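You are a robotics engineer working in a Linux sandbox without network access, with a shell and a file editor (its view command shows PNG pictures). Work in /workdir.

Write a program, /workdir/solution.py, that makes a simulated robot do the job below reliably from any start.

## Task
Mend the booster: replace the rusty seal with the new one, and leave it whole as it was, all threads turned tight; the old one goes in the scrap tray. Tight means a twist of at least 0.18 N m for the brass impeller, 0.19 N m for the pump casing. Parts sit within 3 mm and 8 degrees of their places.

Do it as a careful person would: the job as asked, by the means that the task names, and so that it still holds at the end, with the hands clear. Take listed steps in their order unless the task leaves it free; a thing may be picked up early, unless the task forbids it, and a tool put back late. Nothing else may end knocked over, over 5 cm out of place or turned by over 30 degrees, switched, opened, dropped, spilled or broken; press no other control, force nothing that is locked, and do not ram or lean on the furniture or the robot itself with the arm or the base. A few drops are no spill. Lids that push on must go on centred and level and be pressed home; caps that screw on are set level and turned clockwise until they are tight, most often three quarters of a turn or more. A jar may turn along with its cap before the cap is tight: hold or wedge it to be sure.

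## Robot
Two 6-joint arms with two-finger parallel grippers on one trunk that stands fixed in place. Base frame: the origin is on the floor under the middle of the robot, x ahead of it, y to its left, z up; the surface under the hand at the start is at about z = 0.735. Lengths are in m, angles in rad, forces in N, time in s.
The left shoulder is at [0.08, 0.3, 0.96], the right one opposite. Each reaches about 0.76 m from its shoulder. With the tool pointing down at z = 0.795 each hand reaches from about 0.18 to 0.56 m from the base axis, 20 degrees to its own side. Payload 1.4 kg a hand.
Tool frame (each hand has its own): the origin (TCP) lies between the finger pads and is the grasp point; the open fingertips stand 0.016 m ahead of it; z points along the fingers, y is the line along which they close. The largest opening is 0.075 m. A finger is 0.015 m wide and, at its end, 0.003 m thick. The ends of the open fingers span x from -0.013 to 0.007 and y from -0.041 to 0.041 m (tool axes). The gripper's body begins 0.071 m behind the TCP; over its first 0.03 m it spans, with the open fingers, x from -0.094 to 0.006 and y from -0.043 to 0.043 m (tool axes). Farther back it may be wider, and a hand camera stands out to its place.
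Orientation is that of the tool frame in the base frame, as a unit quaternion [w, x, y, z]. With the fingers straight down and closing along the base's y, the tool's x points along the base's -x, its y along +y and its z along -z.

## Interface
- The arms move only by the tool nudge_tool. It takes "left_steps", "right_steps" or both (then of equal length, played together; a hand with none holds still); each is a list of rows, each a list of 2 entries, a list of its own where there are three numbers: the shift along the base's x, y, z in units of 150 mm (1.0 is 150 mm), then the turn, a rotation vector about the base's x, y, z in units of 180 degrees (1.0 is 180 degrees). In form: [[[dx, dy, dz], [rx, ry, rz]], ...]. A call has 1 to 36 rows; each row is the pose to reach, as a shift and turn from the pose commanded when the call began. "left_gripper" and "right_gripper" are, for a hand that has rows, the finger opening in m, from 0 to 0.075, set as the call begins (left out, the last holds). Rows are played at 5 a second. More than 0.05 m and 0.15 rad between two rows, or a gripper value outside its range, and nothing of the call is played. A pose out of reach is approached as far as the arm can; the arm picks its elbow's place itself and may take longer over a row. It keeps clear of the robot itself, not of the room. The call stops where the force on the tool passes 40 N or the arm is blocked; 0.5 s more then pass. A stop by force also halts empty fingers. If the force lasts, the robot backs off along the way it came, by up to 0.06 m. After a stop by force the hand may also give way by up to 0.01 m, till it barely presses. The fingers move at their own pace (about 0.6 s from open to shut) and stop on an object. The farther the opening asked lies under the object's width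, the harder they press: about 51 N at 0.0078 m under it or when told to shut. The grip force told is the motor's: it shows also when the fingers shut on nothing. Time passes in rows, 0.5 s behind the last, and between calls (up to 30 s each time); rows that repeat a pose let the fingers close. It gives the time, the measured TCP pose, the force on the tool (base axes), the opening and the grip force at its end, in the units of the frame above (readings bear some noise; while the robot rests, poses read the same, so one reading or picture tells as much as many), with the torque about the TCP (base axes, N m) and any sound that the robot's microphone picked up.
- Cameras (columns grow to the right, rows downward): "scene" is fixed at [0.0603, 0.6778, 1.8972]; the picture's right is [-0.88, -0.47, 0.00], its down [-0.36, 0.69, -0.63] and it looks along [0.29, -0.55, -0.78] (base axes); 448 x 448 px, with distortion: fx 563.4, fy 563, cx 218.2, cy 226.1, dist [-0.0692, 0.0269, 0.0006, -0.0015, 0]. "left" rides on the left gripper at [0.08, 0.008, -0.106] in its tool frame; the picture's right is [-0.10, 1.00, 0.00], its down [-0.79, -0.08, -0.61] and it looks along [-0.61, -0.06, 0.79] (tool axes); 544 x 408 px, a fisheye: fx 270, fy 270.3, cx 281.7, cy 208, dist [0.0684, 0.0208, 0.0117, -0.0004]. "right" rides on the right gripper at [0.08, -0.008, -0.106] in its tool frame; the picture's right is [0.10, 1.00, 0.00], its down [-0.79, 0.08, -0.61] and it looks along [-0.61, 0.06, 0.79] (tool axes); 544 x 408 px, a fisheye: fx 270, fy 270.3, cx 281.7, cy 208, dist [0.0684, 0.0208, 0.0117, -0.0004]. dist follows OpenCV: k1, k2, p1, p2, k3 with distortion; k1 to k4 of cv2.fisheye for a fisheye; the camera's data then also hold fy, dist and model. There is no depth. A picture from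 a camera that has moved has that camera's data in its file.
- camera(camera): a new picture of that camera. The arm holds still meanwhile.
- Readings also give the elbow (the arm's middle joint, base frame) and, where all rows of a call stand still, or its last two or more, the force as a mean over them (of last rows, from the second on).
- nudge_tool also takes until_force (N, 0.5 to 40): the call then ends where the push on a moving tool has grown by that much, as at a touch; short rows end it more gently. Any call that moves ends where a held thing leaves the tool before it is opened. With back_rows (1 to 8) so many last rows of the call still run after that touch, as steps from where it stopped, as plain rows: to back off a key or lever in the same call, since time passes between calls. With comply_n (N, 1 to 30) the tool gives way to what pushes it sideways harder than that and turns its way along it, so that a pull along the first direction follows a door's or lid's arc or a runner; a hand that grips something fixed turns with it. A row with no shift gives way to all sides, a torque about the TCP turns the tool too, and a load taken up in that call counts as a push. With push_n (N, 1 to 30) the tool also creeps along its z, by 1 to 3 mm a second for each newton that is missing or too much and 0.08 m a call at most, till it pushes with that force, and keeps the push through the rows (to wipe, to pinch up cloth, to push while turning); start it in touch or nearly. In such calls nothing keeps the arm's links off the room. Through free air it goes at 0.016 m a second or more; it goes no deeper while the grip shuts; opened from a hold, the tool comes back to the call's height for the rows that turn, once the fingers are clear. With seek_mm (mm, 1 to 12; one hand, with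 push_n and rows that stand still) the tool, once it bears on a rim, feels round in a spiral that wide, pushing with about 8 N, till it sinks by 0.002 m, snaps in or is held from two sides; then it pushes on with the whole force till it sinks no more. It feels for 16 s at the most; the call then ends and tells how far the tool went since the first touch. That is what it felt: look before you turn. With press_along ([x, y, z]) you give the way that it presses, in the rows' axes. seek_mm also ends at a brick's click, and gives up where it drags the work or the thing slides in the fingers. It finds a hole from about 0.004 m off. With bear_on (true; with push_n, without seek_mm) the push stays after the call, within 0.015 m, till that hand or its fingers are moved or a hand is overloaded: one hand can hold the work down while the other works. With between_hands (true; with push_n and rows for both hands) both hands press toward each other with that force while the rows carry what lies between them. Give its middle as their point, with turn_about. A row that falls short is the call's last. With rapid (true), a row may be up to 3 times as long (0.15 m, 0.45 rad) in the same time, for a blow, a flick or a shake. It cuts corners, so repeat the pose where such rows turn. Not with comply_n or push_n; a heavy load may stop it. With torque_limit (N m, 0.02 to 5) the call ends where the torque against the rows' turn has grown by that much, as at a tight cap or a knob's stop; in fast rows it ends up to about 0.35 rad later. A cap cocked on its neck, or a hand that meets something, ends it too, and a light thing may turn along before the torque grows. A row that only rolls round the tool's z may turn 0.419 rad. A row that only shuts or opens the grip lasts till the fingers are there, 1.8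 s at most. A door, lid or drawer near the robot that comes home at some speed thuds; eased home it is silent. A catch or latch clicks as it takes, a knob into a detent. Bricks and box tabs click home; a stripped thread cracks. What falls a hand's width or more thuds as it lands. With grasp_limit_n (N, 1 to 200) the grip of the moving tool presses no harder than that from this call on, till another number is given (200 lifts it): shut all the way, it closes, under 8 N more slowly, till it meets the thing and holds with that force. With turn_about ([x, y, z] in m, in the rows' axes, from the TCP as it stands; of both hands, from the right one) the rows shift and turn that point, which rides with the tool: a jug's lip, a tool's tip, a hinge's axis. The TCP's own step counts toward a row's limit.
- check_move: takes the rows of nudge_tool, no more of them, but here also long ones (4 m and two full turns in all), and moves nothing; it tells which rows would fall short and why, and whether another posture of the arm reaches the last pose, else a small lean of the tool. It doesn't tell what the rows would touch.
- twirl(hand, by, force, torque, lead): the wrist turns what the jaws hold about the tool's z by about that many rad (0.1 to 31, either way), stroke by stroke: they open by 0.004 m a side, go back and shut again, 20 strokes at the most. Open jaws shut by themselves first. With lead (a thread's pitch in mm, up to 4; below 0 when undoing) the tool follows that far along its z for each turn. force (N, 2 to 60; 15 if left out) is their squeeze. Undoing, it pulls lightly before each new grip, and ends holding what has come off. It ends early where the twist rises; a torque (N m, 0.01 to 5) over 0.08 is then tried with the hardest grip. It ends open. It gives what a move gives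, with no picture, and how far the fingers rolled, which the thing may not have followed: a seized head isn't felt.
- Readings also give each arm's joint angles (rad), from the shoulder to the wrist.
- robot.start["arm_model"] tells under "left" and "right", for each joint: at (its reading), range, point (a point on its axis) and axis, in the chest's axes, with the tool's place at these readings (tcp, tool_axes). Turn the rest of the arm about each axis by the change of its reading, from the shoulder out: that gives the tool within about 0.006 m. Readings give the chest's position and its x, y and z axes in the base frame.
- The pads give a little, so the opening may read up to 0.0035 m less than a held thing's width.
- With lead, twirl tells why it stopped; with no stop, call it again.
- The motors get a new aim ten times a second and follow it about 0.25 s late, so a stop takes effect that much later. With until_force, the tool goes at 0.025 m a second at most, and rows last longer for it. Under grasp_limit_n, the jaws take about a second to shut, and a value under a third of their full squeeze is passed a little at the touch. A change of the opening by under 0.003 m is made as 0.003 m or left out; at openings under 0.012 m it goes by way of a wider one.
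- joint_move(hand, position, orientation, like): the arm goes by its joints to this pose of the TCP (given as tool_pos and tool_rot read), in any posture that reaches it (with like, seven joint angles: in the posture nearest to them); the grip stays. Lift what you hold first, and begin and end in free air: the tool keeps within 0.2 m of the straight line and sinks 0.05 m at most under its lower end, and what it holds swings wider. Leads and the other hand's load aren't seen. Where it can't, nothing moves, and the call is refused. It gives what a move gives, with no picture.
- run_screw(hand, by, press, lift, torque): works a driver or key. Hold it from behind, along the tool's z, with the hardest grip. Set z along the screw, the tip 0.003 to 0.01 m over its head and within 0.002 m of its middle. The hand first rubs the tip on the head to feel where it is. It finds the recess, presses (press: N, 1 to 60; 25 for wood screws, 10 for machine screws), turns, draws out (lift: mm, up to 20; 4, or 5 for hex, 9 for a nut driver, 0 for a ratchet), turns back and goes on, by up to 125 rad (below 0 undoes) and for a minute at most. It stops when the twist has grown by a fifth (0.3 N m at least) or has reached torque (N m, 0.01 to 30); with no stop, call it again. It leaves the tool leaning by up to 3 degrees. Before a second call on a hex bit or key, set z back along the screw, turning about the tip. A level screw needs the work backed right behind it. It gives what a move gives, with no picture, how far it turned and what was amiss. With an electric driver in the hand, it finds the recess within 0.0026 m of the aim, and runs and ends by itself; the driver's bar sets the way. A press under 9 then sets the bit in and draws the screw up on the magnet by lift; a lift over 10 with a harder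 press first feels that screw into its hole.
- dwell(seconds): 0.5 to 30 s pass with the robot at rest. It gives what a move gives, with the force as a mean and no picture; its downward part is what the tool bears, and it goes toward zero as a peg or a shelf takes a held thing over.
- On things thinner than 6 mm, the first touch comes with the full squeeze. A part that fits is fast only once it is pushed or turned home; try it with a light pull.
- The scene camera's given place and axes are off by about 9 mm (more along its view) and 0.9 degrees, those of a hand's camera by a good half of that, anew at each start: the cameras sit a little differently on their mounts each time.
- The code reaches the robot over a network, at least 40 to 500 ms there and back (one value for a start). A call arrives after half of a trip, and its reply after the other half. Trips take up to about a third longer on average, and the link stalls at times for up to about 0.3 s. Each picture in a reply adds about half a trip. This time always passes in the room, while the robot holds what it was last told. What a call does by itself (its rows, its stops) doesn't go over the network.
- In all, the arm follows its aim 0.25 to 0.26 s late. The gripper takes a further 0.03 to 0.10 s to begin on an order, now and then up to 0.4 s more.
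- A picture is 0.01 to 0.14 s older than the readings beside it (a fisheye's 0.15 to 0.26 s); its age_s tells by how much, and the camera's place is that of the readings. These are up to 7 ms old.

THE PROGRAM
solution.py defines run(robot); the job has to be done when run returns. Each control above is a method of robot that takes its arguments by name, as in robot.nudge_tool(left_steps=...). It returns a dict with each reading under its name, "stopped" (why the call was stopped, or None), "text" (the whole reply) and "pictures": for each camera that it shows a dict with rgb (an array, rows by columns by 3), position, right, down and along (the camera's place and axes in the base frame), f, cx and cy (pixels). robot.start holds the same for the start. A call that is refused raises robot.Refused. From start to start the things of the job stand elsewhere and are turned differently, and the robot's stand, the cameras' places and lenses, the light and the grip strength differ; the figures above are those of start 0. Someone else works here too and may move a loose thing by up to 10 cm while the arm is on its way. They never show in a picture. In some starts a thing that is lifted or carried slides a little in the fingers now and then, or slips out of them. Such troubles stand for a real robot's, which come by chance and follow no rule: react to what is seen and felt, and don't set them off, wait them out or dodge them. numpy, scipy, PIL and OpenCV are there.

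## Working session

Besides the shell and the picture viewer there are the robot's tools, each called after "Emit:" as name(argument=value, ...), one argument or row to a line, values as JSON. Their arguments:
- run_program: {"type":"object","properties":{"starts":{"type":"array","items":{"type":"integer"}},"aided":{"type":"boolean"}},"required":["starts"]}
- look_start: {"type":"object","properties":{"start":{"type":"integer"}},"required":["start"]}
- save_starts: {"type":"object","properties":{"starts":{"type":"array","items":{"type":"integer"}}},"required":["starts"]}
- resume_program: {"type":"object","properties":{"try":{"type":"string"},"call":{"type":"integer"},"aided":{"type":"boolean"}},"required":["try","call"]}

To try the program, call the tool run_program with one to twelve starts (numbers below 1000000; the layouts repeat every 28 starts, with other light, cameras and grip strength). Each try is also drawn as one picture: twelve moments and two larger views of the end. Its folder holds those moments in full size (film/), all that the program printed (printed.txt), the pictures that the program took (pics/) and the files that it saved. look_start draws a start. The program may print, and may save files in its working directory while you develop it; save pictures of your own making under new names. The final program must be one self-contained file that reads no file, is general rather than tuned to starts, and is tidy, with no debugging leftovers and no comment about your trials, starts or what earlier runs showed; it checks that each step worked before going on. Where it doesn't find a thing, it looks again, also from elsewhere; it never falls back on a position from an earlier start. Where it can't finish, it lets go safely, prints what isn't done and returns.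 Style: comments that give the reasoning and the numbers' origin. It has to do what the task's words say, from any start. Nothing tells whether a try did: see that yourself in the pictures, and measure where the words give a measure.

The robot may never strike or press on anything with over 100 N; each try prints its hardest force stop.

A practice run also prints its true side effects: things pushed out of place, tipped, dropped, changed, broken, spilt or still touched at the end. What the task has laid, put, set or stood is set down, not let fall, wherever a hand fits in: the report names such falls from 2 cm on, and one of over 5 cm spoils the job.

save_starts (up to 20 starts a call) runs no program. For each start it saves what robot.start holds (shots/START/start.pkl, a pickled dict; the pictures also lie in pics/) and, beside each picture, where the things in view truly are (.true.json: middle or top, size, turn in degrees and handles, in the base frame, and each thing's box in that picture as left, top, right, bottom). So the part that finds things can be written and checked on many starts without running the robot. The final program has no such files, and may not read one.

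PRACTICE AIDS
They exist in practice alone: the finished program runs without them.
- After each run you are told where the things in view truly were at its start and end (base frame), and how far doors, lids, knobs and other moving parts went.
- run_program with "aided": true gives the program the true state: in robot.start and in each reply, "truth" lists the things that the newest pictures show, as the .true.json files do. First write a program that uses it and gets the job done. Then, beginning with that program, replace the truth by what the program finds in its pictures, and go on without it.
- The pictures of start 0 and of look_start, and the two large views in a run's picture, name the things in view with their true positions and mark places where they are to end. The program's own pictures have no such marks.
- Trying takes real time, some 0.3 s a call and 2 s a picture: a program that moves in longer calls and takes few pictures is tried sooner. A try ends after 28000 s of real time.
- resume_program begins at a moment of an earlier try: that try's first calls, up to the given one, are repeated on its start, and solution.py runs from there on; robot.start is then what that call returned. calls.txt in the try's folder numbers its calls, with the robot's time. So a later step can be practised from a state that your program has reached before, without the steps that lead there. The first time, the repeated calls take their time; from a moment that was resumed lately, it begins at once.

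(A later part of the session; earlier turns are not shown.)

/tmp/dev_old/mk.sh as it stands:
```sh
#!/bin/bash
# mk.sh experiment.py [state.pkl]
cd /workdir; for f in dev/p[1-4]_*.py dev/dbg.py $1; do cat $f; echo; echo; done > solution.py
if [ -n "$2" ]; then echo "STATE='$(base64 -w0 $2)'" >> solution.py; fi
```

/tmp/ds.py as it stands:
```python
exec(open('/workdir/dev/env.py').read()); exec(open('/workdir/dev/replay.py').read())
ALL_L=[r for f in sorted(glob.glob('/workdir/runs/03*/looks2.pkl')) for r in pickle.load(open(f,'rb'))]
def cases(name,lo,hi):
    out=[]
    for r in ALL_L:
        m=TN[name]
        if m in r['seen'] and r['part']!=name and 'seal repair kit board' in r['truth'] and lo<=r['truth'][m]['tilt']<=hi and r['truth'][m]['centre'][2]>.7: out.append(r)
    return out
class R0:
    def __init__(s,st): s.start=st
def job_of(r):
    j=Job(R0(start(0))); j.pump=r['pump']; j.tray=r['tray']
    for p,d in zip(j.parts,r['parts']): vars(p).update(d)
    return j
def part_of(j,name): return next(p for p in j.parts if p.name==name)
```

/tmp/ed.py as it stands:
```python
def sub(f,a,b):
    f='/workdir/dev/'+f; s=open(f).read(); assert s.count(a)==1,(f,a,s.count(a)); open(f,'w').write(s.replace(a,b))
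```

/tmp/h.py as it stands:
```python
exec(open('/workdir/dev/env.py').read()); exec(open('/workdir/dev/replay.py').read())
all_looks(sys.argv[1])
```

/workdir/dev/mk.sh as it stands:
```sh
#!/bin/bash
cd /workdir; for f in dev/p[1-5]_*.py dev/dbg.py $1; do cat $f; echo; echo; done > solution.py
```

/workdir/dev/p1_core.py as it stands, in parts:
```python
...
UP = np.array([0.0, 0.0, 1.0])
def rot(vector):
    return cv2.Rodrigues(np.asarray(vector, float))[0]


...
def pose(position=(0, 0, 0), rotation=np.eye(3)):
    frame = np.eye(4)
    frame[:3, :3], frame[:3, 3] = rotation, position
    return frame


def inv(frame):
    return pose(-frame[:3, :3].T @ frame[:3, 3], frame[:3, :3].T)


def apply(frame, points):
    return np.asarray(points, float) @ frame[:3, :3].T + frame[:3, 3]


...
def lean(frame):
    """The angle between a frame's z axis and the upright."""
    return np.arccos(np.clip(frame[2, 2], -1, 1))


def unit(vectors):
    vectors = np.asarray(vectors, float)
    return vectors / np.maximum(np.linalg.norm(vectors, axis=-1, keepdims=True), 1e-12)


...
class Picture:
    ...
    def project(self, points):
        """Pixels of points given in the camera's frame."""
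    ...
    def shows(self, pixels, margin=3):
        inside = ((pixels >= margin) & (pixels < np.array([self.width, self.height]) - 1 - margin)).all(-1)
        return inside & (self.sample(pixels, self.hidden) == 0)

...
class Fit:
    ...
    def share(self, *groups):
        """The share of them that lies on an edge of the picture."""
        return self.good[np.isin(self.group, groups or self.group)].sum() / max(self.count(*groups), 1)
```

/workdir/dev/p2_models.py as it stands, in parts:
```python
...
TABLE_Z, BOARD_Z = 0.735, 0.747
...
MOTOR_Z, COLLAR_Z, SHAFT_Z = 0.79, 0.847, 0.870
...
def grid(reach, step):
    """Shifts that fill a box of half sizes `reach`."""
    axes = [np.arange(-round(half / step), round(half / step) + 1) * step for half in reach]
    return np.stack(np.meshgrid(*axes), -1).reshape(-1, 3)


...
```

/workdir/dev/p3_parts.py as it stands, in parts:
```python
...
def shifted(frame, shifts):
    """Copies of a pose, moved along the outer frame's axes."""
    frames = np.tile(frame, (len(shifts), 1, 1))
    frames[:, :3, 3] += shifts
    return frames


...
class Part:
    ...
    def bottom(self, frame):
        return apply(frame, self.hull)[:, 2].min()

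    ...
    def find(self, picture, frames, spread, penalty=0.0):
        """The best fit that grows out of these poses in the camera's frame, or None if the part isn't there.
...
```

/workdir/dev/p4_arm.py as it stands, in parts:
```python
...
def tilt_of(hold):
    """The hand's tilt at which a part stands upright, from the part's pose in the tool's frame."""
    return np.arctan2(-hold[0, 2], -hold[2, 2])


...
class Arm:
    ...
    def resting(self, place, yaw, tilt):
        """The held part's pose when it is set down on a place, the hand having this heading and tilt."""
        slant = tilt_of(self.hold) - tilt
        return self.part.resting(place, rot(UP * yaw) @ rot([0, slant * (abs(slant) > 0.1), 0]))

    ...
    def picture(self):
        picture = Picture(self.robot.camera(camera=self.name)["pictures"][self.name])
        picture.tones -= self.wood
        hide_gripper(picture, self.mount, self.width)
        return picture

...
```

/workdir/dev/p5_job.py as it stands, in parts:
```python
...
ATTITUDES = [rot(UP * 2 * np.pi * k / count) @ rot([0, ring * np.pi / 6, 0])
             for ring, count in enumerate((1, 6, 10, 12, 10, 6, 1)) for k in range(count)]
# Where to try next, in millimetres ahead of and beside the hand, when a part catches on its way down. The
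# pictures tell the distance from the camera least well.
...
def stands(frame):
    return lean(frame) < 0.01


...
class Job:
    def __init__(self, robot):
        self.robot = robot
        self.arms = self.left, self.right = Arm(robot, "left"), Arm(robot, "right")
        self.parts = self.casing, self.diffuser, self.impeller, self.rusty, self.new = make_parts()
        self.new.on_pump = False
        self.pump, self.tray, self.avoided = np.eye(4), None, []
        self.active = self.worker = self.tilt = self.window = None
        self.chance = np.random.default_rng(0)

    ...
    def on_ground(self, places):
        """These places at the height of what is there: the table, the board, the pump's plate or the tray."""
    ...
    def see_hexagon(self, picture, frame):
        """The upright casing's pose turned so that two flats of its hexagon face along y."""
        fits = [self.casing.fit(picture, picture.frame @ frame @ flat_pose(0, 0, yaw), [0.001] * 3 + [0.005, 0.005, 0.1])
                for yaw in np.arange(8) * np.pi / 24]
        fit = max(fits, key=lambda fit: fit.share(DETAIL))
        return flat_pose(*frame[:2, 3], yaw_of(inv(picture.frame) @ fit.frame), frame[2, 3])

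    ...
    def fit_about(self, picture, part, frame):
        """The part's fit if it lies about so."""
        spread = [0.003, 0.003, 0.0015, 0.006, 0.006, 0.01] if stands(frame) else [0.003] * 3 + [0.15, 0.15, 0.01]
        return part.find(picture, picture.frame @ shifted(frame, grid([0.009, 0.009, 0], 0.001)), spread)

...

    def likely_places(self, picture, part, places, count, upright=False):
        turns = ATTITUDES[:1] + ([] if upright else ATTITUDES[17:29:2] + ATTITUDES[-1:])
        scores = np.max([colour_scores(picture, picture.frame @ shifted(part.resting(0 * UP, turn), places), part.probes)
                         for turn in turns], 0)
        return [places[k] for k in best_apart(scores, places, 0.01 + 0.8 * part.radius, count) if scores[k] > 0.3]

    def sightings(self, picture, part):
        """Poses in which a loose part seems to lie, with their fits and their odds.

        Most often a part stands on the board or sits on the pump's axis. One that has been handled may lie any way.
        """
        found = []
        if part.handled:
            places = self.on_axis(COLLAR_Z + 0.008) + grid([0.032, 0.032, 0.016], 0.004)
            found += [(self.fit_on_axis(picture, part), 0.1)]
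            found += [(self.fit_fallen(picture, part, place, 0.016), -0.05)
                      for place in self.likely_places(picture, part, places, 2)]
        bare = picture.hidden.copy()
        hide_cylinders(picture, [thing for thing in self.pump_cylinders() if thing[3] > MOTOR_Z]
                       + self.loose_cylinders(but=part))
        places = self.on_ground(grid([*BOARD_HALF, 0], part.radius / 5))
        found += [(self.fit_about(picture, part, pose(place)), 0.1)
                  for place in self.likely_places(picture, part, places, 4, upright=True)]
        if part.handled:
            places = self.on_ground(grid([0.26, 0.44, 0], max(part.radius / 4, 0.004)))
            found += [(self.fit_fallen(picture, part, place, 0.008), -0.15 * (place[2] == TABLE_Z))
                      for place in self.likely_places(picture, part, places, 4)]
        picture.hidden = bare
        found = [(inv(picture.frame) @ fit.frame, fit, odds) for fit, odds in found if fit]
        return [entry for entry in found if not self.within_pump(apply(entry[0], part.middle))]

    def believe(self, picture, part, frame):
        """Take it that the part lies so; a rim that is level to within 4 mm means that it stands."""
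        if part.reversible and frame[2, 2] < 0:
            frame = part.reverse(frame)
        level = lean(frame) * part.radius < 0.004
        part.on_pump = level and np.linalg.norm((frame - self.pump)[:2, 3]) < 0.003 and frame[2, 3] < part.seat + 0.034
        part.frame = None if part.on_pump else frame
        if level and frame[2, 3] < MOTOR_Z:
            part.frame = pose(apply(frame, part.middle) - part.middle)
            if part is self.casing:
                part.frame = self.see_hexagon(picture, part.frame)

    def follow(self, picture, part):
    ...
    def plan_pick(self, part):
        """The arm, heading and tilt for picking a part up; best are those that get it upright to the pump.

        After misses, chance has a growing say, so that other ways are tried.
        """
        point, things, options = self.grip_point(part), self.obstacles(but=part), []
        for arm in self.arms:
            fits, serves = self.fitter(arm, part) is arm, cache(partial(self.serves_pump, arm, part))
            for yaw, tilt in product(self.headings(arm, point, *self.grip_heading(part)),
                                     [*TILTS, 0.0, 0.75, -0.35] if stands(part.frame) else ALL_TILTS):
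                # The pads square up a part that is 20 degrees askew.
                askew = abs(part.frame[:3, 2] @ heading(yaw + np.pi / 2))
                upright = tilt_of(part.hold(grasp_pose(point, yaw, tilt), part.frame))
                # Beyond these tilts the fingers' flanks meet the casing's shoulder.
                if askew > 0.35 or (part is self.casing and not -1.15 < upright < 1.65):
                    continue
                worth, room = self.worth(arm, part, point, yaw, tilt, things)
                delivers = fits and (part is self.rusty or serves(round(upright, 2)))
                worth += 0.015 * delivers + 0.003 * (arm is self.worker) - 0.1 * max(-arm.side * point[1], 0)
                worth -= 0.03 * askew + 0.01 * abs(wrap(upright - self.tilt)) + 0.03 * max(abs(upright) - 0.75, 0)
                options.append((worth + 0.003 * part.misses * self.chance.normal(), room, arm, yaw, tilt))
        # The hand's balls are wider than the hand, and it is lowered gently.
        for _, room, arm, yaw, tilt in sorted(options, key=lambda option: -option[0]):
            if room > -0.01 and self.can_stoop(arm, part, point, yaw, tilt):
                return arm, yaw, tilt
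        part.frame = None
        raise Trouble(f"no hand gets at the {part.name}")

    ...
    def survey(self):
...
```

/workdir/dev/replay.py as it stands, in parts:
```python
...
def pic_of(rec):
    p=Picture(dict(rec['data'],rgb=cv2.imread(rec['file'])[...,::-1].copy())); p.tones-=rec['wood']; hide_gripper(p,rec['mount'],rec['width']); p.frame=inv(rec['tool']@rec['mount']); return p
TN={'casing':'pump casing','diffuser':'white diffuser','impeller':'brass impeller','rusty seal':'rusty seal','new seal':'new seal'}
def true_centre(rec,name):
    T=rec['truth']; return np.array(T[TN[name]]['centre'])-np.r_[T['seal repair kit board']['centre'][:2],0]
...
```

View /tmp/a.png

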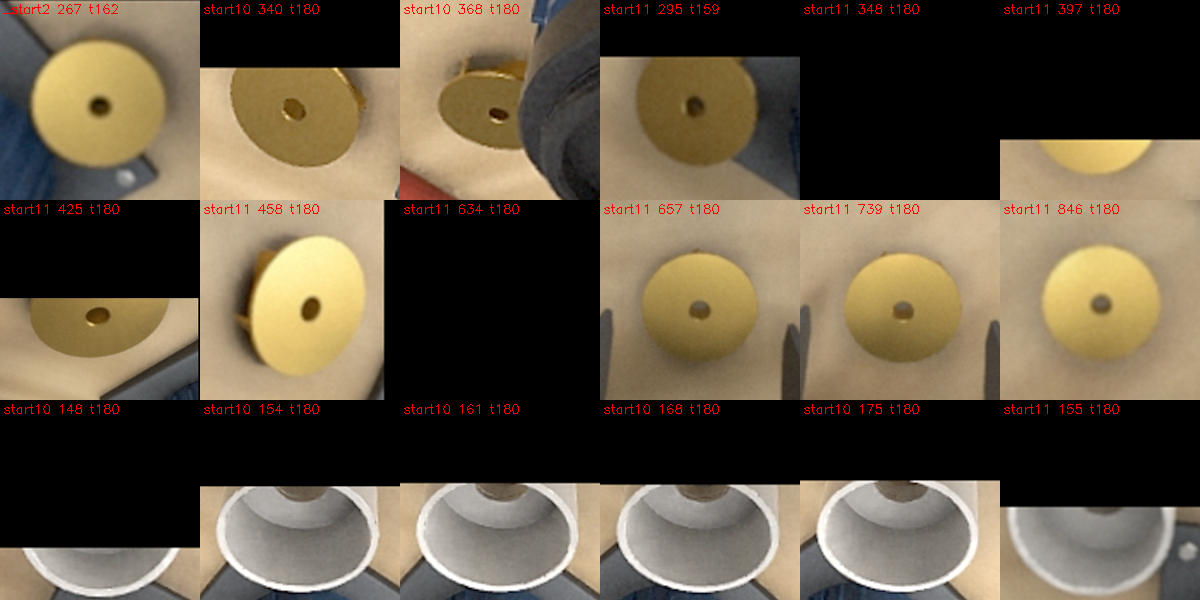

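```bash
cd /workdir; cat /tmp/h1.txt /tmp/h2.txt | cut -d/ -f4 | tr '\n' ' '; cat > /tmp/a.py <<'E'
exec(open('/tmp/ds.py').read())
FLIP=rot([np.pi,0,0])
def inview(p,c,rad):
    q=apply(p.frame,c+rad*np.vstack([np.eye(3),-np.eye(3)])); return p.shows(p.project(q)).all()
for name in ('impeller','diffuser'):
  for lo,hi in((175,180),(0,2)):
    L=[r for r in cases(name,lo,hi) if r['truth'][TN[name]]['centre'][2]<.78 and np.linalg.norm(true_centre(r,name)-(r['tool']@r['mount'])[:3,3])<.4]
    L=[r for r in L[::max(1,len(L)//40)] if inview(pic_of(r),true_centre(r,name),.025)]
    print(name,lo,len(L))
    for r in L[::max(1,len(L)//9)]:
        p=pic_of(r); j=job_of(r); part=part_of(j,name); c=true_centre(r,name); out=f"{r['folder'][-11:]} {r['k']} d{np.linalg.norm(c-(r['tool']@r['mount'])[:3,3]):.2f}"
        for R in (np.eye(3),FLIP):
            F=part.resting(np.r_[c[:2],BOARD_Z],R)
            f=part.find(p,p.frame@shifted(F,grid([.009,.009,0],.001)),[0.003,0.003,0.0015,0.006,0.006,0.01])
            if f: G=inv(p.frame)@f.frame; out+=f" | sh {f.share():.2f} c {f.colour:.2f} q {f.quality:.2f} e {(1000*(apply(G,part.middle)-c)).round(1)} L{np.degrees(lean(G)):.0f}"
            else: out+=' | none'
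        print(out)
E
python /tmp/a.py
```

```text
032_start10 589 590 148 032_start11 942 943 178 032_start6 264 265 72 032_start7 234 235 75 030_start0 116 117 22 030_start1 201 202 38 030_start2 303 304 48 030_start3 227 228 41 030_start4 327 328 56 030_start5 311 312 53 031_start0 720 721 103 031_start1 774 775 110 impeller 175 38
032_start10 297 d0.36 | none | none
032_start10 368 d0.28 | none | none
032_start10 475 d0.34 | sh 0.32 c 1.00 q 0.72 e [ 5.2 -2.6 -0.3] L0 | sh 0.63 c 1.00 q 1.03 e [ 1.5 -0.6 -3.6] L180
032_start10 541 d0.34 | sh 0.32 c 1.00 q 0.72 e [ 5.  -2.4  0.3] L0 | sh 0.63 c 1.00 q 1.03 e [ 1.8 -0.5 -4.4] L180
032_start11 333 d0.36 | none | sh 0.56 c 1.00 q 0.96 e [ 2.5 -0.1 -1.6] L180
032_start11 456 d0.29 | none | none
032_start11 551 d0.27 | none | none
032_start11 689 d0.36 | sh 0.31 c 1.00 q 0.71 e [5.5 5.3 1. ] L0 | sh 0.90 c 0.97 q 1.29 e [ 3.2  1.6 -4.7] L180
032_start11 807 d0.36 | sh 0.31 c 1.00 q 0.71 e [5.1 5.4 1.1] L0 | sh 0.81 c 0.98 q 1.20 e [ 2.8  1.7 -4.6] L180
032_start11 891 d0.28 | sh 0.40 c 0.73 q 0.69 e [ 2.3 -1.8  0.1] L0 | sh 0.94 c 0.70 q 1.22 e [ 1.5 -0.9 -5.3] L180
impeller 0 31
/030_start4 236 d0.28 | sh 0.88 c 0.45 q 1.07 e [ 0.9  1.4 -3. ] L0 | sh 0.37 c 0.56 q 0.60 e [ 1.2 -0.  -1.1] L180
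/030_start4 287 d0.30 | sh 0.56 c 0.99 q 0.95 e [ 3.5  2.1 -2.7] L0 | sh 0.34 c 0.98 q 0.73 e [ 1.7 -0.4 -0.6] L180
/030_start4 319 d0.36 | sh 0.89 c 0.46 q 1.07 e [ 1.3  1.8 -2.9] L0 | sh 0.37 c 0.57 q 0.60 e [ 1.2 -0.2 -0.8] L180
/030_start5 250 d0.36 | sh 0.50 c 1.00 q 0.90 e [ 1.2 -0.2 -0.2] L0 | none
/030_start5 277 d0.36 | sh 0.59 c 1.00 q 0.99 e [ 0.8  0.2 -0.7] L0 | none
/030_start5 299 d0.38 | sh 0.59 c 0.42 q 0.76 e [0.1 0.8 0.4] L0 | none
/031_start0 403 d0.26 | sh 0.71 c 0.98 q 1.10 e [ 0.6 -6.3 -4.2] L0 | sh 0.30 c 0.96 q 0.68 e [ 0.8 -1.4  0.3] L180
/031_start1 349 d0.37 | none | none
/031_start1 418 d0.29 | sh 0.58 c 0.96 q 0.97 e [ 0.2 -0.1  0.2] L0 | none
/031_start1 450 d0.27 | sh 0.87 c 1.00 q 1.27 e [ 2.4  1.2 -4.6] L0 | sh 0.36 c 0.99 q 0.76 e [ 0.  -0.1  0. ] L180
/031_start1 482 d0.26 | sh 0.83 c 0.65 q 1.09 e [ 0.2  1.6 -2.7] L0 | sh 0.40 c 0.65 q 0.66 e [ 0.1 -0.7  0.4] L180
diffuser 175 12
032_start10 152 d0.33 | sh 0.70 c 0.71 q 0.98 e [1.2 0.5 6.6] L0 | sh 0.94 c 0.70 q 1.22 e [ 0.2 -0.1 -0.2] L180
032_start10 157 d0.33 | sh 0.70 c 0.74 q 0.99 e [1.  0.2 7.3] L0 | sh 0.94 c 0.71 q 1.22 e [-0.1 -0.4  0.5] L180
032_start10 164 d0.33 | sh 0.67 c 0.74 q 0.97 e [1.4 0.6 6.3] L0 | sh 0.94 c 0.73 q 1.24 e [ 0.3 -0.1 -0.4] L180
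032_start10 171 d0.33 | sh 0.68 c 0.73 q 0.98 e [1.3 0.6 6.5] L0 | sh 0.94 c 0.71 q 1.22 e [ 0.1 -0.1  0.1] L180
032_start10 177 d0.15 | none | sh 0.83 c 0.50 q 1.03 e [-1.1 -1.1  0.4] L180
032_start11 159 d0.33 | sh 0.57 c 0.82 q 0.90 e [1.2 0.1 7.7] L0 | sh 0.85 c 0.81 q 1.18 e [ 0.1 -0.6  0.6] L180
032_start11 164 d0.33 | sh 0.56 c 0.87 q 0.91 e [ 3.3  2.4 -1.6] L0 | sh 0.86 c 0.82 q 1.19 e [-0.9 -1.1  1.8] L180
032_start11 166 d0.33 | sh 0.64 c 0.64 q 0.90 e [0.7 0.4 7.2] L0 | sh 0.87 c 0.53 q 1.08 e [ 0.2 -0.2 -0.4] L180
032_start11 171 d0.33 | sh 0.54 c 0.89 q 0.90 e [ 4.7  3.6 -2.6] L0 | sh 0.88 c 0.82 q 1.21 e [ 0.1 -0.6  0.5] L180
032_start11 173 d0.33 | sh 0.60 c 0.60 q 0.84 e [0.9 0.8 6.8] L0 | sh 0.85 c 0.56 q 1.07 e [ 0.3  0.1 -0.7] L180
032_start11 175 d0.23 | sh 0.50 c 0.55 q 0.72 e [2.4 3.4 0.6] L0 | sh 0.91 c 0.37 q 1.06 e [-0.9 -1.1  0.6] L180
032_start11 177 d0.16 | sh 0.48 c 0.49 q 0.68 e [0.9 1.4 5.5] L0 | sh 0.86 c 0.59 q 1.09 e [-0.6 -1.  -0.3] L179
diffuser 0 20
/030_start2 121 d0.17 | sh 0.87 c 0.92 q 1.24 e [ 0.1  0.9 -0.2] L0 | sh 0.60 c 0.85 q 0.94 e [-0.2  0.9 -8.7] L180
/030_start2 271 d0.31 | sh 0.91 c 0.95 q 1.29 e [ 0.7 -0.2 -2.3] L0 | sh 0.42 c 0.93 q 0.80 e [-0.3  0.1 -8.1] L180
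/030_start2 303 d0.38 | sh 0.88 c 0.95 q 1.26 e [ 0.8 -0.2 -2.6] L0 | sh 0.35 c 0.89 q 0.71 e [-0.9  0.4 -5.1] L180
/030_start5 201 d0.39 | sh 0.74 c 0.77 q 1.04 e [-1.1 -4.8 -0.6] L0 | sh 0.41 c 0.51 q 0.62 e [-1.6  3.4 -5.6] L180
/031_start0 154 d0.29 | sh 0.89 c 0.96 q 1.27 e [ 1.5 -2.7 -0.5] L0 | sh 0.59 c 0.91 q 0.96 e [ 1.1 -0.6 -8. ] L180
/031_start0 394 d0.32 | sh 0.85 c 0.95 q 1.23 e [ 1.6 -2.6 -0.6] L0 | sh 0.52 c 0.90 q 0.88 e [ 1.4  0.9 -6.9] L180
/031_start0 553 d0.17 | sh 0.83 c 0.79 q 1.15 e [-0.8 -2.2 -0. ] L0 | sh 0.30 c 0.71 q 0.59 e [-1.3 -2.5 -1.7] L180
/031_start1 212 d0.29 | sh 0.85 c 0.94 q 1.22 e [ 1.8 -3.5 -0.6] L0 | sh 0.53 c 0.89 q 0.88 e [ 1.6 -1.1 -7.8] L180
/031_start1 282 d0.37 | sh 0.88 c 0.93 q 1.25 e [-0.2 -1.7 -0.1] L0 | sh 0.48 c 0.87 q 0.83 e [ 0.1  2.1 -5.4] L180
/031_start1 422 d0.32 | sh 0.89 c 0.95 q 1.27 e [-0.  -1.4 -0.4] L0 | sh 0.58 c 0.90 q 0.94 e [ 0.2  0.8 -7.7] L180
```

```bash
cd /workdir; cat > /tmp/e4.py <<'E'
exec(open('/tmp/ed.py').read())
f='p5_job.py'
sub(f,'''        spread = [0.003, 0.003, 0.0015, 0.006, 0.006, 0.01] if stands(frame) else [0.003] * 3 + [0.15, 0.15, 0.01]
''','''        spread = [0.003, 0.003, 0.0015, 0.006, 0.006, 0.01] if slant(frame) < 0.01 else [0.003] * 3 + [0.15, 0.15, 0.01]
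''')
sub('p1_core.py','''def unit(vectors):''','''def slant(frame):
    """The angle between a frame's z axis and the plumb line, whichever way up it is."""
    return min(lean(frame), np.pi - lean(frame))


def unit(vectors):''')
sub('p4_arm.py','''        slant = tilt_of(self.hold) - tilt
        return self.part.resting(place, rot(UP * yaw) @ rot([0, slant * (abs(slant) > 0.1), 0]))''','''        pitch = tilt_of(self.hold) - tilt
        return self.part.resting(place, rot(UP * yaw) @ rot([0, pitch * (abs(pitch) > 0.1), 0]))''')
sub(f,'''    def likely_places(self, picture, part, places, count, upright=False):
        turns = ATTITUDES[:1] + ([] if upright else ATTITUDES[17:29:2] + ATTITUDES[-1:])
''','''    def likely_places(self, picture, part, places, count, turns=RESTING_TURNS):
''')
sub(f,'''# Where to try next''','''UPRIGHT, OVERTURNED = ATTITUDES[0], ATTITUDES[-1]
RESTING_TURNS = [UPRIGHT, *ATTITUDES[17:29:2], OVERTURNED]
# Where to try next''')
sub(f,'''        found += [(self.fit_about(picture, part, pose(place)), 0.1)
                  for place in self.likely_places(picture, part, places, 4, upright=True)]
        if part.handled:
            places = self.on_ground(grid([0.26, 0.44, 0], max(part.radius / 4, 0.004)))
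''','''        found += [(self.fit_about(picture, part, part.resting(place, turn)), 0.1)
                  for turn in [UPRIGHT] + [OVERTURNED] * (part.handled and not part.reversible)
                  for place in self.likely_places(picture, part, places, 4, [turn])]
        if part.handled:
            # The search ends short of the leaflet, whose pictures show the same parts.
            places = self.on_ground(grid([0.22, 0.44, 0], max(part.radius / 4, 0.004)) - [0.04, 0, 0])
''')
sub(f,'''        level = lean(frame) * part.radius < 0.004
        part.on_pump = level and np.linalg.norm((frame - self.pump)[:2, 3]) < 0.003 and frame[2, 3] < part.seat + 0.034
        part.frame = None if part.on_pump else frame
        if level and frame[2, 3] < MOTOR_Z:
            part.frame = pose(apply(frame, part.middle) - part.middle)
            if part is self.casing:
                part.frame = self.see_hexagon(picture, part.frame)
''','''        level, upright = slant(frame) * part.radius < 0.004, frame[2, 2] > 0
        part.on_pump = (level and upright and np.linalg.norm((frame - self.pump)[:2, 3]) < 0.003
                        and frame[2, 3] < part.seat + 0.034)
        part.frame = None if part.on_pump else frame
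        if level and part.bottom(frame) < MOTOR_Z:
            # The ground that it stands on tells its distance better than its size does.
            middle = apply(frame, part.middle)
            ray, rise = middle - inv(picture.frame)[:3, 3], self.on_ground(middle)[2] + part.height / 2 - middle[2]
            middle += ray * rise / ray[2] * (abs(rise) < 0.006)
            part.frame = part.resting(middle - part.middle, UPRIGHT if upright else OVERTURNED)
            if part is self.casing and upright:
                part.frame = self.see_hexagon(picture, part.frame)
''')
sub(f,'0.03 * max(abs(upright) - 0.75, 0)','0.08 * max(abs(upright) - 0.75, 0)')
sub(f,'''        """Take it that the part lies so; a rim that is level to within 4 mm means that it stands."""''','''        """Take it that the part lies so; a rim that is level to within 4 mm means that it stands on one end."""''')
E
python /tmp/e4.py; cat /tmp/h1.txt /tmp/h2.txt | cut -d/ -f4 | tr '\n' ' '; ps aux | grep h.py | head -3; grep -n "^ *[0-9]* *[0-9.]* *\(DROP\|== find_part\|FOUND\)" runs/031_start2/log.txt | cut -c1-150; tail -1 runs/031_start2/printed.txt
```

```text
agent     8641  0.0  0.0   4320  2652 ?        S    15:33   0:00 grep h.py
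4:   5    9.9 == find_part new seal 
12:  11   21.4   FOUND new seal [-101.6 165.1 758.4] lean [0.0] [0.0] err [-0.6 1.1 1.4] ttilt 0 tyaw 151.0 0.75 views 4
66: 113  254.8         DROP diffuser [0.7 219.4 872.9] row 10 of 15
73: 119  262.7     == find_part diffuser
78: 123  270.2       FOUND diffuser [1.4 215.7 769.2] lean [0.0] [0.0] err [0.4 -0.3 -1.8] ttilt 0 tyaw -61.0 1.32 views 2
91: 146  306.1           DROP diffuser [3.9 219.1 746.6] row 0 of 2
97: 152  316.1     == find_part diffuser
102: 156  324.1       FOUND diffuser [5.7 219.1 769.1] lean [0.0] [0.0] err [0.7 0.1 -1.9] ttilt 0 tyaw -61.0 1.34 views 2
160: 264  583.8         DROP impeller [77.2 138.6 901.5] row 7 of 14
167: 270  591.2     == find_part impeller
172: 274  599.7       FOUND impeller [75.8 138.4 754.4] lean [0.0] [0.0] err [-0.2 0.4 0.4] ttilt 0 tyaw -22.0 1.03 views 2
202: 330  692.1       DROP rusty seal [36.5 -138.8 889.7] row 6 of 13
209: 336  698.4     == find_part rusty seal
214: 340  708.1       FOUND rusty seal [37.9 -144.0 759.5] lean [0.0] [0.0] err [-1.1 -2.0 2.5] ttilt 0 tyaw -108.0 1.22 views 2
240: 385  789.4         DROP new seal [-39.6 65.2 890.6] row 5 of 10
248: 391  796.4     == find_part new seal
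261: 406  877.8       FOUND new seal [-51.8 44.1 775.5] lean [86.1] [-0.3] err [161.2 -67.9 716.5] ttilt 90 tyaw 166.0 0.66 views 6
302: 471 1009.2     == find_part new seal
315: 487 1086.8       FOUND new seal [-51.6 38.9 775.0] lean [86.6] [-0.1] err [161.4 -73.1 716.0] ttilt 90 tyaw 166.0 0.66 views 6
355: 541 1193.7     == find_part new seal
370: 559 1283.4       FOUND new seal [29.0 -63.3 778.1] lean [51.8] [0.3] err [242.0 -175.3 719.1] ttilt 90 tyaw 166.0 0.73 views 7
375: 561 1297.5     == find_part new seal
384: 571 1343.0       FOUND new seal [39.8 -59.7 759.0] lean [69.5] [89.7] err [252.8 -171.7 700.0] ttilt 90 tyaw 166.0 0.76 views 4
396: 580 1368.4     == find_part new seal
409: 595 1434.6       FOUND new seal [-51.6 37.1 761.0] lean [84.7] [-0.8] err [161.4 -74.9 702.0] ttilt 90 tyaw 166.0 0.66 views 6
414: 598 1454.0     == find_part new seal
427: 616 1542.7       FOUND new seal [41.7 -40.2 761.9] lean [52.5] [0.3] err [254.7 -152.2 702.9] ttilt 90 tyaw 166.0 0.68 views 6
434: 620 1556.0     == find_part new seal
449: 635 1632.6       FOUND new seal [5.9 40.8 871.1] lean [61.4] [-140.0] err [218.9 -71.2 812.1] ttilt 90 tyaw 166.0 0.65 views 7
454: 638 1650.5     == find_part new seal
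469: 655 1733.9       FOUND new seal [-28.6 3.6 847.4] lean [44.3] [37.0] err [184.4 -108.4 788.4] ttilt 90 tyaw 166.0 0.64 views 7
474: 657 1746.2     == find_part new seal
487: 673 1821.1       FOUND new seal [-49.2 38.4 763.2] lean [39.5] [95.0] err [163.8 -73.6 704.2] ttilt 90 tyaw 166.0 0.69 views 6
492: 676 1837.2     == find_part new seal
503: 689 1900.5       FOUND new seal [-48.5 -39.1 763.5] lean [41.1] [-93.4] err [164.5 -151.1 704.5] ttilt 90 tyaw 166.0 0.72 views 5
508: 691 1915.2     == find_part new seal
523: 712 2012.4       FOUND new seal [-52.7 -17.9 777.5] lean [84.9] [0.2] err [160.3 -129.9 718.5] ttilt 90 tyaw 166.0 0.67 views 7
547: 739 2076.2     == find_part new seal
560: 756 2153.6       FOUND new seal [-51.6 -31.7 764.5] lean [84.5] [-0.4] err [161.4 -143.7 705.5] ttilt 90 tyaw 166.0 0.67 views 6
565: 759 2170.5     == find_part new seal
580: 779 2262.8       FOUND new seal [-28.4 3.9 848.1] lean [46.7] [30.6] err [184.6 -108.1 789.1] ttilt 90 tyaw 166.0 0.66 views 7
585: 781 2276.7     == find_part new seal
600: 800 2377.4       FOUND new seal [-51.5 -20.4 766.0] lean [85.3] [0.2] err [161.5 -132.4 707.0] ttilt 90 tyaw 166.0 0.65 views 7
611: 807 2404.4     == find_part new seal
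624: 824 2480.5       FOUND new seal [7.8 -34.7 868.1] lean [64.4] [143.4] err [220.8 -146.7 809.1] ttilt 90 tyaw 166.0 0.68 views 6
634: 830 2497.9     == find_part new seal
649: 847 2588.8       FOUND new seal [-28.3 3.6 848.4] lean [47.3] [29.5] err [184.7 -108.4 789.4] ttilt 90 tyaw 166.0 0.65 views 7
654: 850 2605.5     == find_part new seal
669: 870 2698.2       FOUND new seal [-51.5 -40.5 775.0] lean [83.4] [-0.1] err [161.5 -152.5 716.0] ttilt 90 tyaw 166.0 0.65 views 7
674: 873 2716.9     == find_part new seal
687: 889 2794.8       FOUND new seal [-47.5 39.8 763.2] lean [39.4] [93.9] err [165.5 -72.2 704.2] ttilt 90 tyaw 166.0 0.69 views 6
692: 891 2810.4     == find_part new seal
707: 909 2903.6       FOUND new seal [5.0 38.1 873.9] lean [56.8] [6.3] err [218.0 -73.9 814.9] ttilt 90 tyaw 166.0 0.67 views 7
712: 912 2918.8     == find_part new seal
725: 927 2997.2       FOUND new seal [-56.0 43.5 777.6] lean [88.4] [7.8] err [157.0 -68.5 718.6] ttilt 90 tyaw 166.0 0.68 views 6
750: 952 3050.1     == find_part new seal
765: 971 3158.5       FOUND new seal [-51.0 -16.9 778.1] lean [85.2] [0.3] err [162.0 -128.9 719.1] ttilt 90 tyaw 166.0 0.64 views 7
779: 985 3202.0     == find_part new seal
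792:1002 3287.8       FOUND new seal [-47.8 36.7 763.9] lean [38.5] [93.2] err [166.2 -75.3 704.9] ttilt 90 tyaw 166.0 0.71 views 6
797:1005 3305.3     == find_part new seal
814:1025 3413.4       FOUND new seal [-50.5 -40.2 767.4] lean [83.6] [-0.2] err [163.5 -152.2 708.4] ttilt 90 tyaw 166.0 0.66 views 8
819:1027 3427.1     == find_part new seal
834:1045 3518.2       FOUND new seal [167.7 -156.7 759.0] lean [50.0] [-0.2] err [381.7 -268.7 700.0] ttilt 90 tyaw 166.0 0.74 views 7
844:1052 3540.4     == find_part new seal
859:1067 3625.1       FOUND new seal [7.7 34.3 872.9] lean [53.1] [0.3] err [221.7 -77.7 813.9] ttilt 90 tyaw 166.0 0.68 views 7
864:1069 3639.1     == find_part new seal
879:1086 3734.4       FOUND new seal [-52.1 60.3 766.4] lean [72.5] [-89.0] err [161.9 -51.7 707.4] ttilt 90 tyaw 166.0 0.65 views 7
886:1091 3754.7     == find_part new seal
901:1109 3848.4       FOUND new seal [-50.6 -11.5 774.1] lean [85.3] [0.2] err [163.4 -123.5 715.1] ttilt 90 tyaw 166.0 0.64 views 7
912:1117 3882.7     == find_part new seal
925:1134 3970.5       FOUND new seal [-48.7 52.3 758.3] lean [86.1] [-0.6] err [165.3 -59.7 699.3] ttilt 90 tyaw 166.0 0.74 views 6
930:1137 3990.2     == find_part new seal
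945:1157 4092.9       FOUND new seal [12.8 52.1 869.9] lean [88.0] [22.5] err [226.8 -59.9 810.9] ttilt 90 tyaw 166.0 0.69 views 7
955:1164 4113.7     == find_part new seal
970:1183 4212.8       FOUND new seal [-49.5 28.9 767.3] lean [86.2] [-0.2] err [164.5 -83.1 708.3] ttilt 90 tyaw 166.0 0.64 views 7
981:1189 4230.7     == find_part new seal
998:1211 4341.8       FOUND new seal [160.8 -149.7 766.9] lean [50.0] [-1.0] err [374.8 -261.7 707.9] ttilt 90 tyaw 166.0 0.65 views 8
1003:1213 4355.1     == find_part new seal
1018:1229 4438.6       FOUND new seal [166.9 -156.5 759.8] lean [50.2] [-1.3] err [380.9 -268.5 700.8] ttilt 90 tyaw 166.0 0.70 views 7
1023:1232 4455.2     == find_part new seal
1036:1246 4525.9       FOUND new seal [-47.8 37.7 763.5] lean [39.0] [92.7] err [166.2 -74.3 704.5] ttilt 90 tyaw 166.0 0.70 views 6
1041:1248 4539.1     == find_part new seal
1056:1266 4629.9       FOUND new seal [8.2 38.0 870.9] lean [63.8] [-142.1] err [222.2 -74.0 811.9] ttilt 90 tyaw 166.0 0.66 views 7
calls 1269 pics 359 t 4647.4 cpu 2172
```

```bash
cd /workdir; pkill -f h.py; for f in runs/02[89]_* runs/03[0-2]_*; do echo -n "$f "; grep -m1 "FOUND new seal" $f/log.txt | cut -c1-170; done
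cat > /tmp/sv.py <<'E'
def _exp(robot):
    j=Job(robot); j.survey()
    print([l[:200] for l in _LOG if 'FOUND' in l][0][12:]); print('Q',[[round(x,2) for x in q] for F,o,q in j.confirmed[0]])
E
dev/mk.sh /tmp/sv.py
```

```text
runs/028_start12 runs/028_start13 runs/028_start15 runs/028_start16 runs/028_start18 runs/028_start9 runs/029_start19 runs/029_start20 runs/029_start21 runs/029_start22 runs/029_start23 runs/029_start24 runs/029_start25 runs/029_start26 runs/030_start0 runs/030_start1 runs/030_start2 runs/030_start3 runs/030_start4 runs/030_start5 runs/031_start0    9   15.7   FOUND new seal [-34.8 194.3 758.6] lean [0.0] [0.0] err [-0.8 1.3 1.6] ttilt 0 tyaw 146.0 0.86 views 3
runs/031_start1    7   12.5   FOUND new seal [-51.9 120.5 755.8] lean [0.0] [0.0] err [0.1 0.5 -1.2] ttilt 0 tyaw -12.0 0.84 views 2
runs/031_start2   11   21.4   FOUND new seal [-101.6 165.1 758.4] lean [0.0] [0.0] err [-0.6 1.1 1.4] ttilt 0 tyaw 151.0 0.75 views 4
runs/031_start3    7   13.2   FOUND new seal [-15.4 234.7 757.1] lean [0.0] [0.0] err [0.6 0.7 0.1] ttilt 0 tyaw -114.0 0.90 views 2
runs/031_start4    9   19.3   FOUND new seal [-129.2 211.9 757.1] lean [0.0] [0.0] err [-0.2 0.9 0.1] ttilt 0 tyaw -132.0 0.81 views 3
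runs/031_start5   11   20.6   FOUND new seal [-98.4 198.3 756.5] lean [0.0] [0.0] err [-0.4 1.3 -0.5] ttilt 0 tyaw 59.0 0.86 views 4
runs/032_start10   13   25.9   FOUND new seal [-133.1 225.9 758.2] lean [0.0] [0.0] err [-0.1 0.9 1.2] ttilt 0 tyaw 78.0 0.79 views 5
runs/032_start11    9   16.1   FOUND new seal [-139.0 98.1 756.0] lean [0.0] [0.0] err [-0.0 1.1 -1.0] ttilt 0 tyaw -14.0 0.90 views 3
runs/032_start6   20   39.1   FOUND new seal [-105.7 164.5 756.9] lean [0.0] [0.0] err [0.3 1.5 -0.1] ttilt 0 tyaw -8.0 0.81 views 8
runs/032_start7    7   14.1   FOUND new seal [30.4 154.7 758.1] lean [0.0] [0.0] err [-0.6 0.7 1.1] ttilt 0 tyaw -101.0 0.89 views 2
runs/032_start8   13   20.7   FOUND new seal [-62.3 134.2 756.7] lean [0.0] [0.0] err [-0.3 1.2 -0.3] ttilt 0 tyaw -125.0 0.88 views 3
runs/032_start9   18   35.5   FOUND new seal [-143.5 191.7 757.5] lean [0.0] [0.0] err [-0.5 0.7 0.5] ttilt 0 tyaw -37.0 0.87 views 6
```

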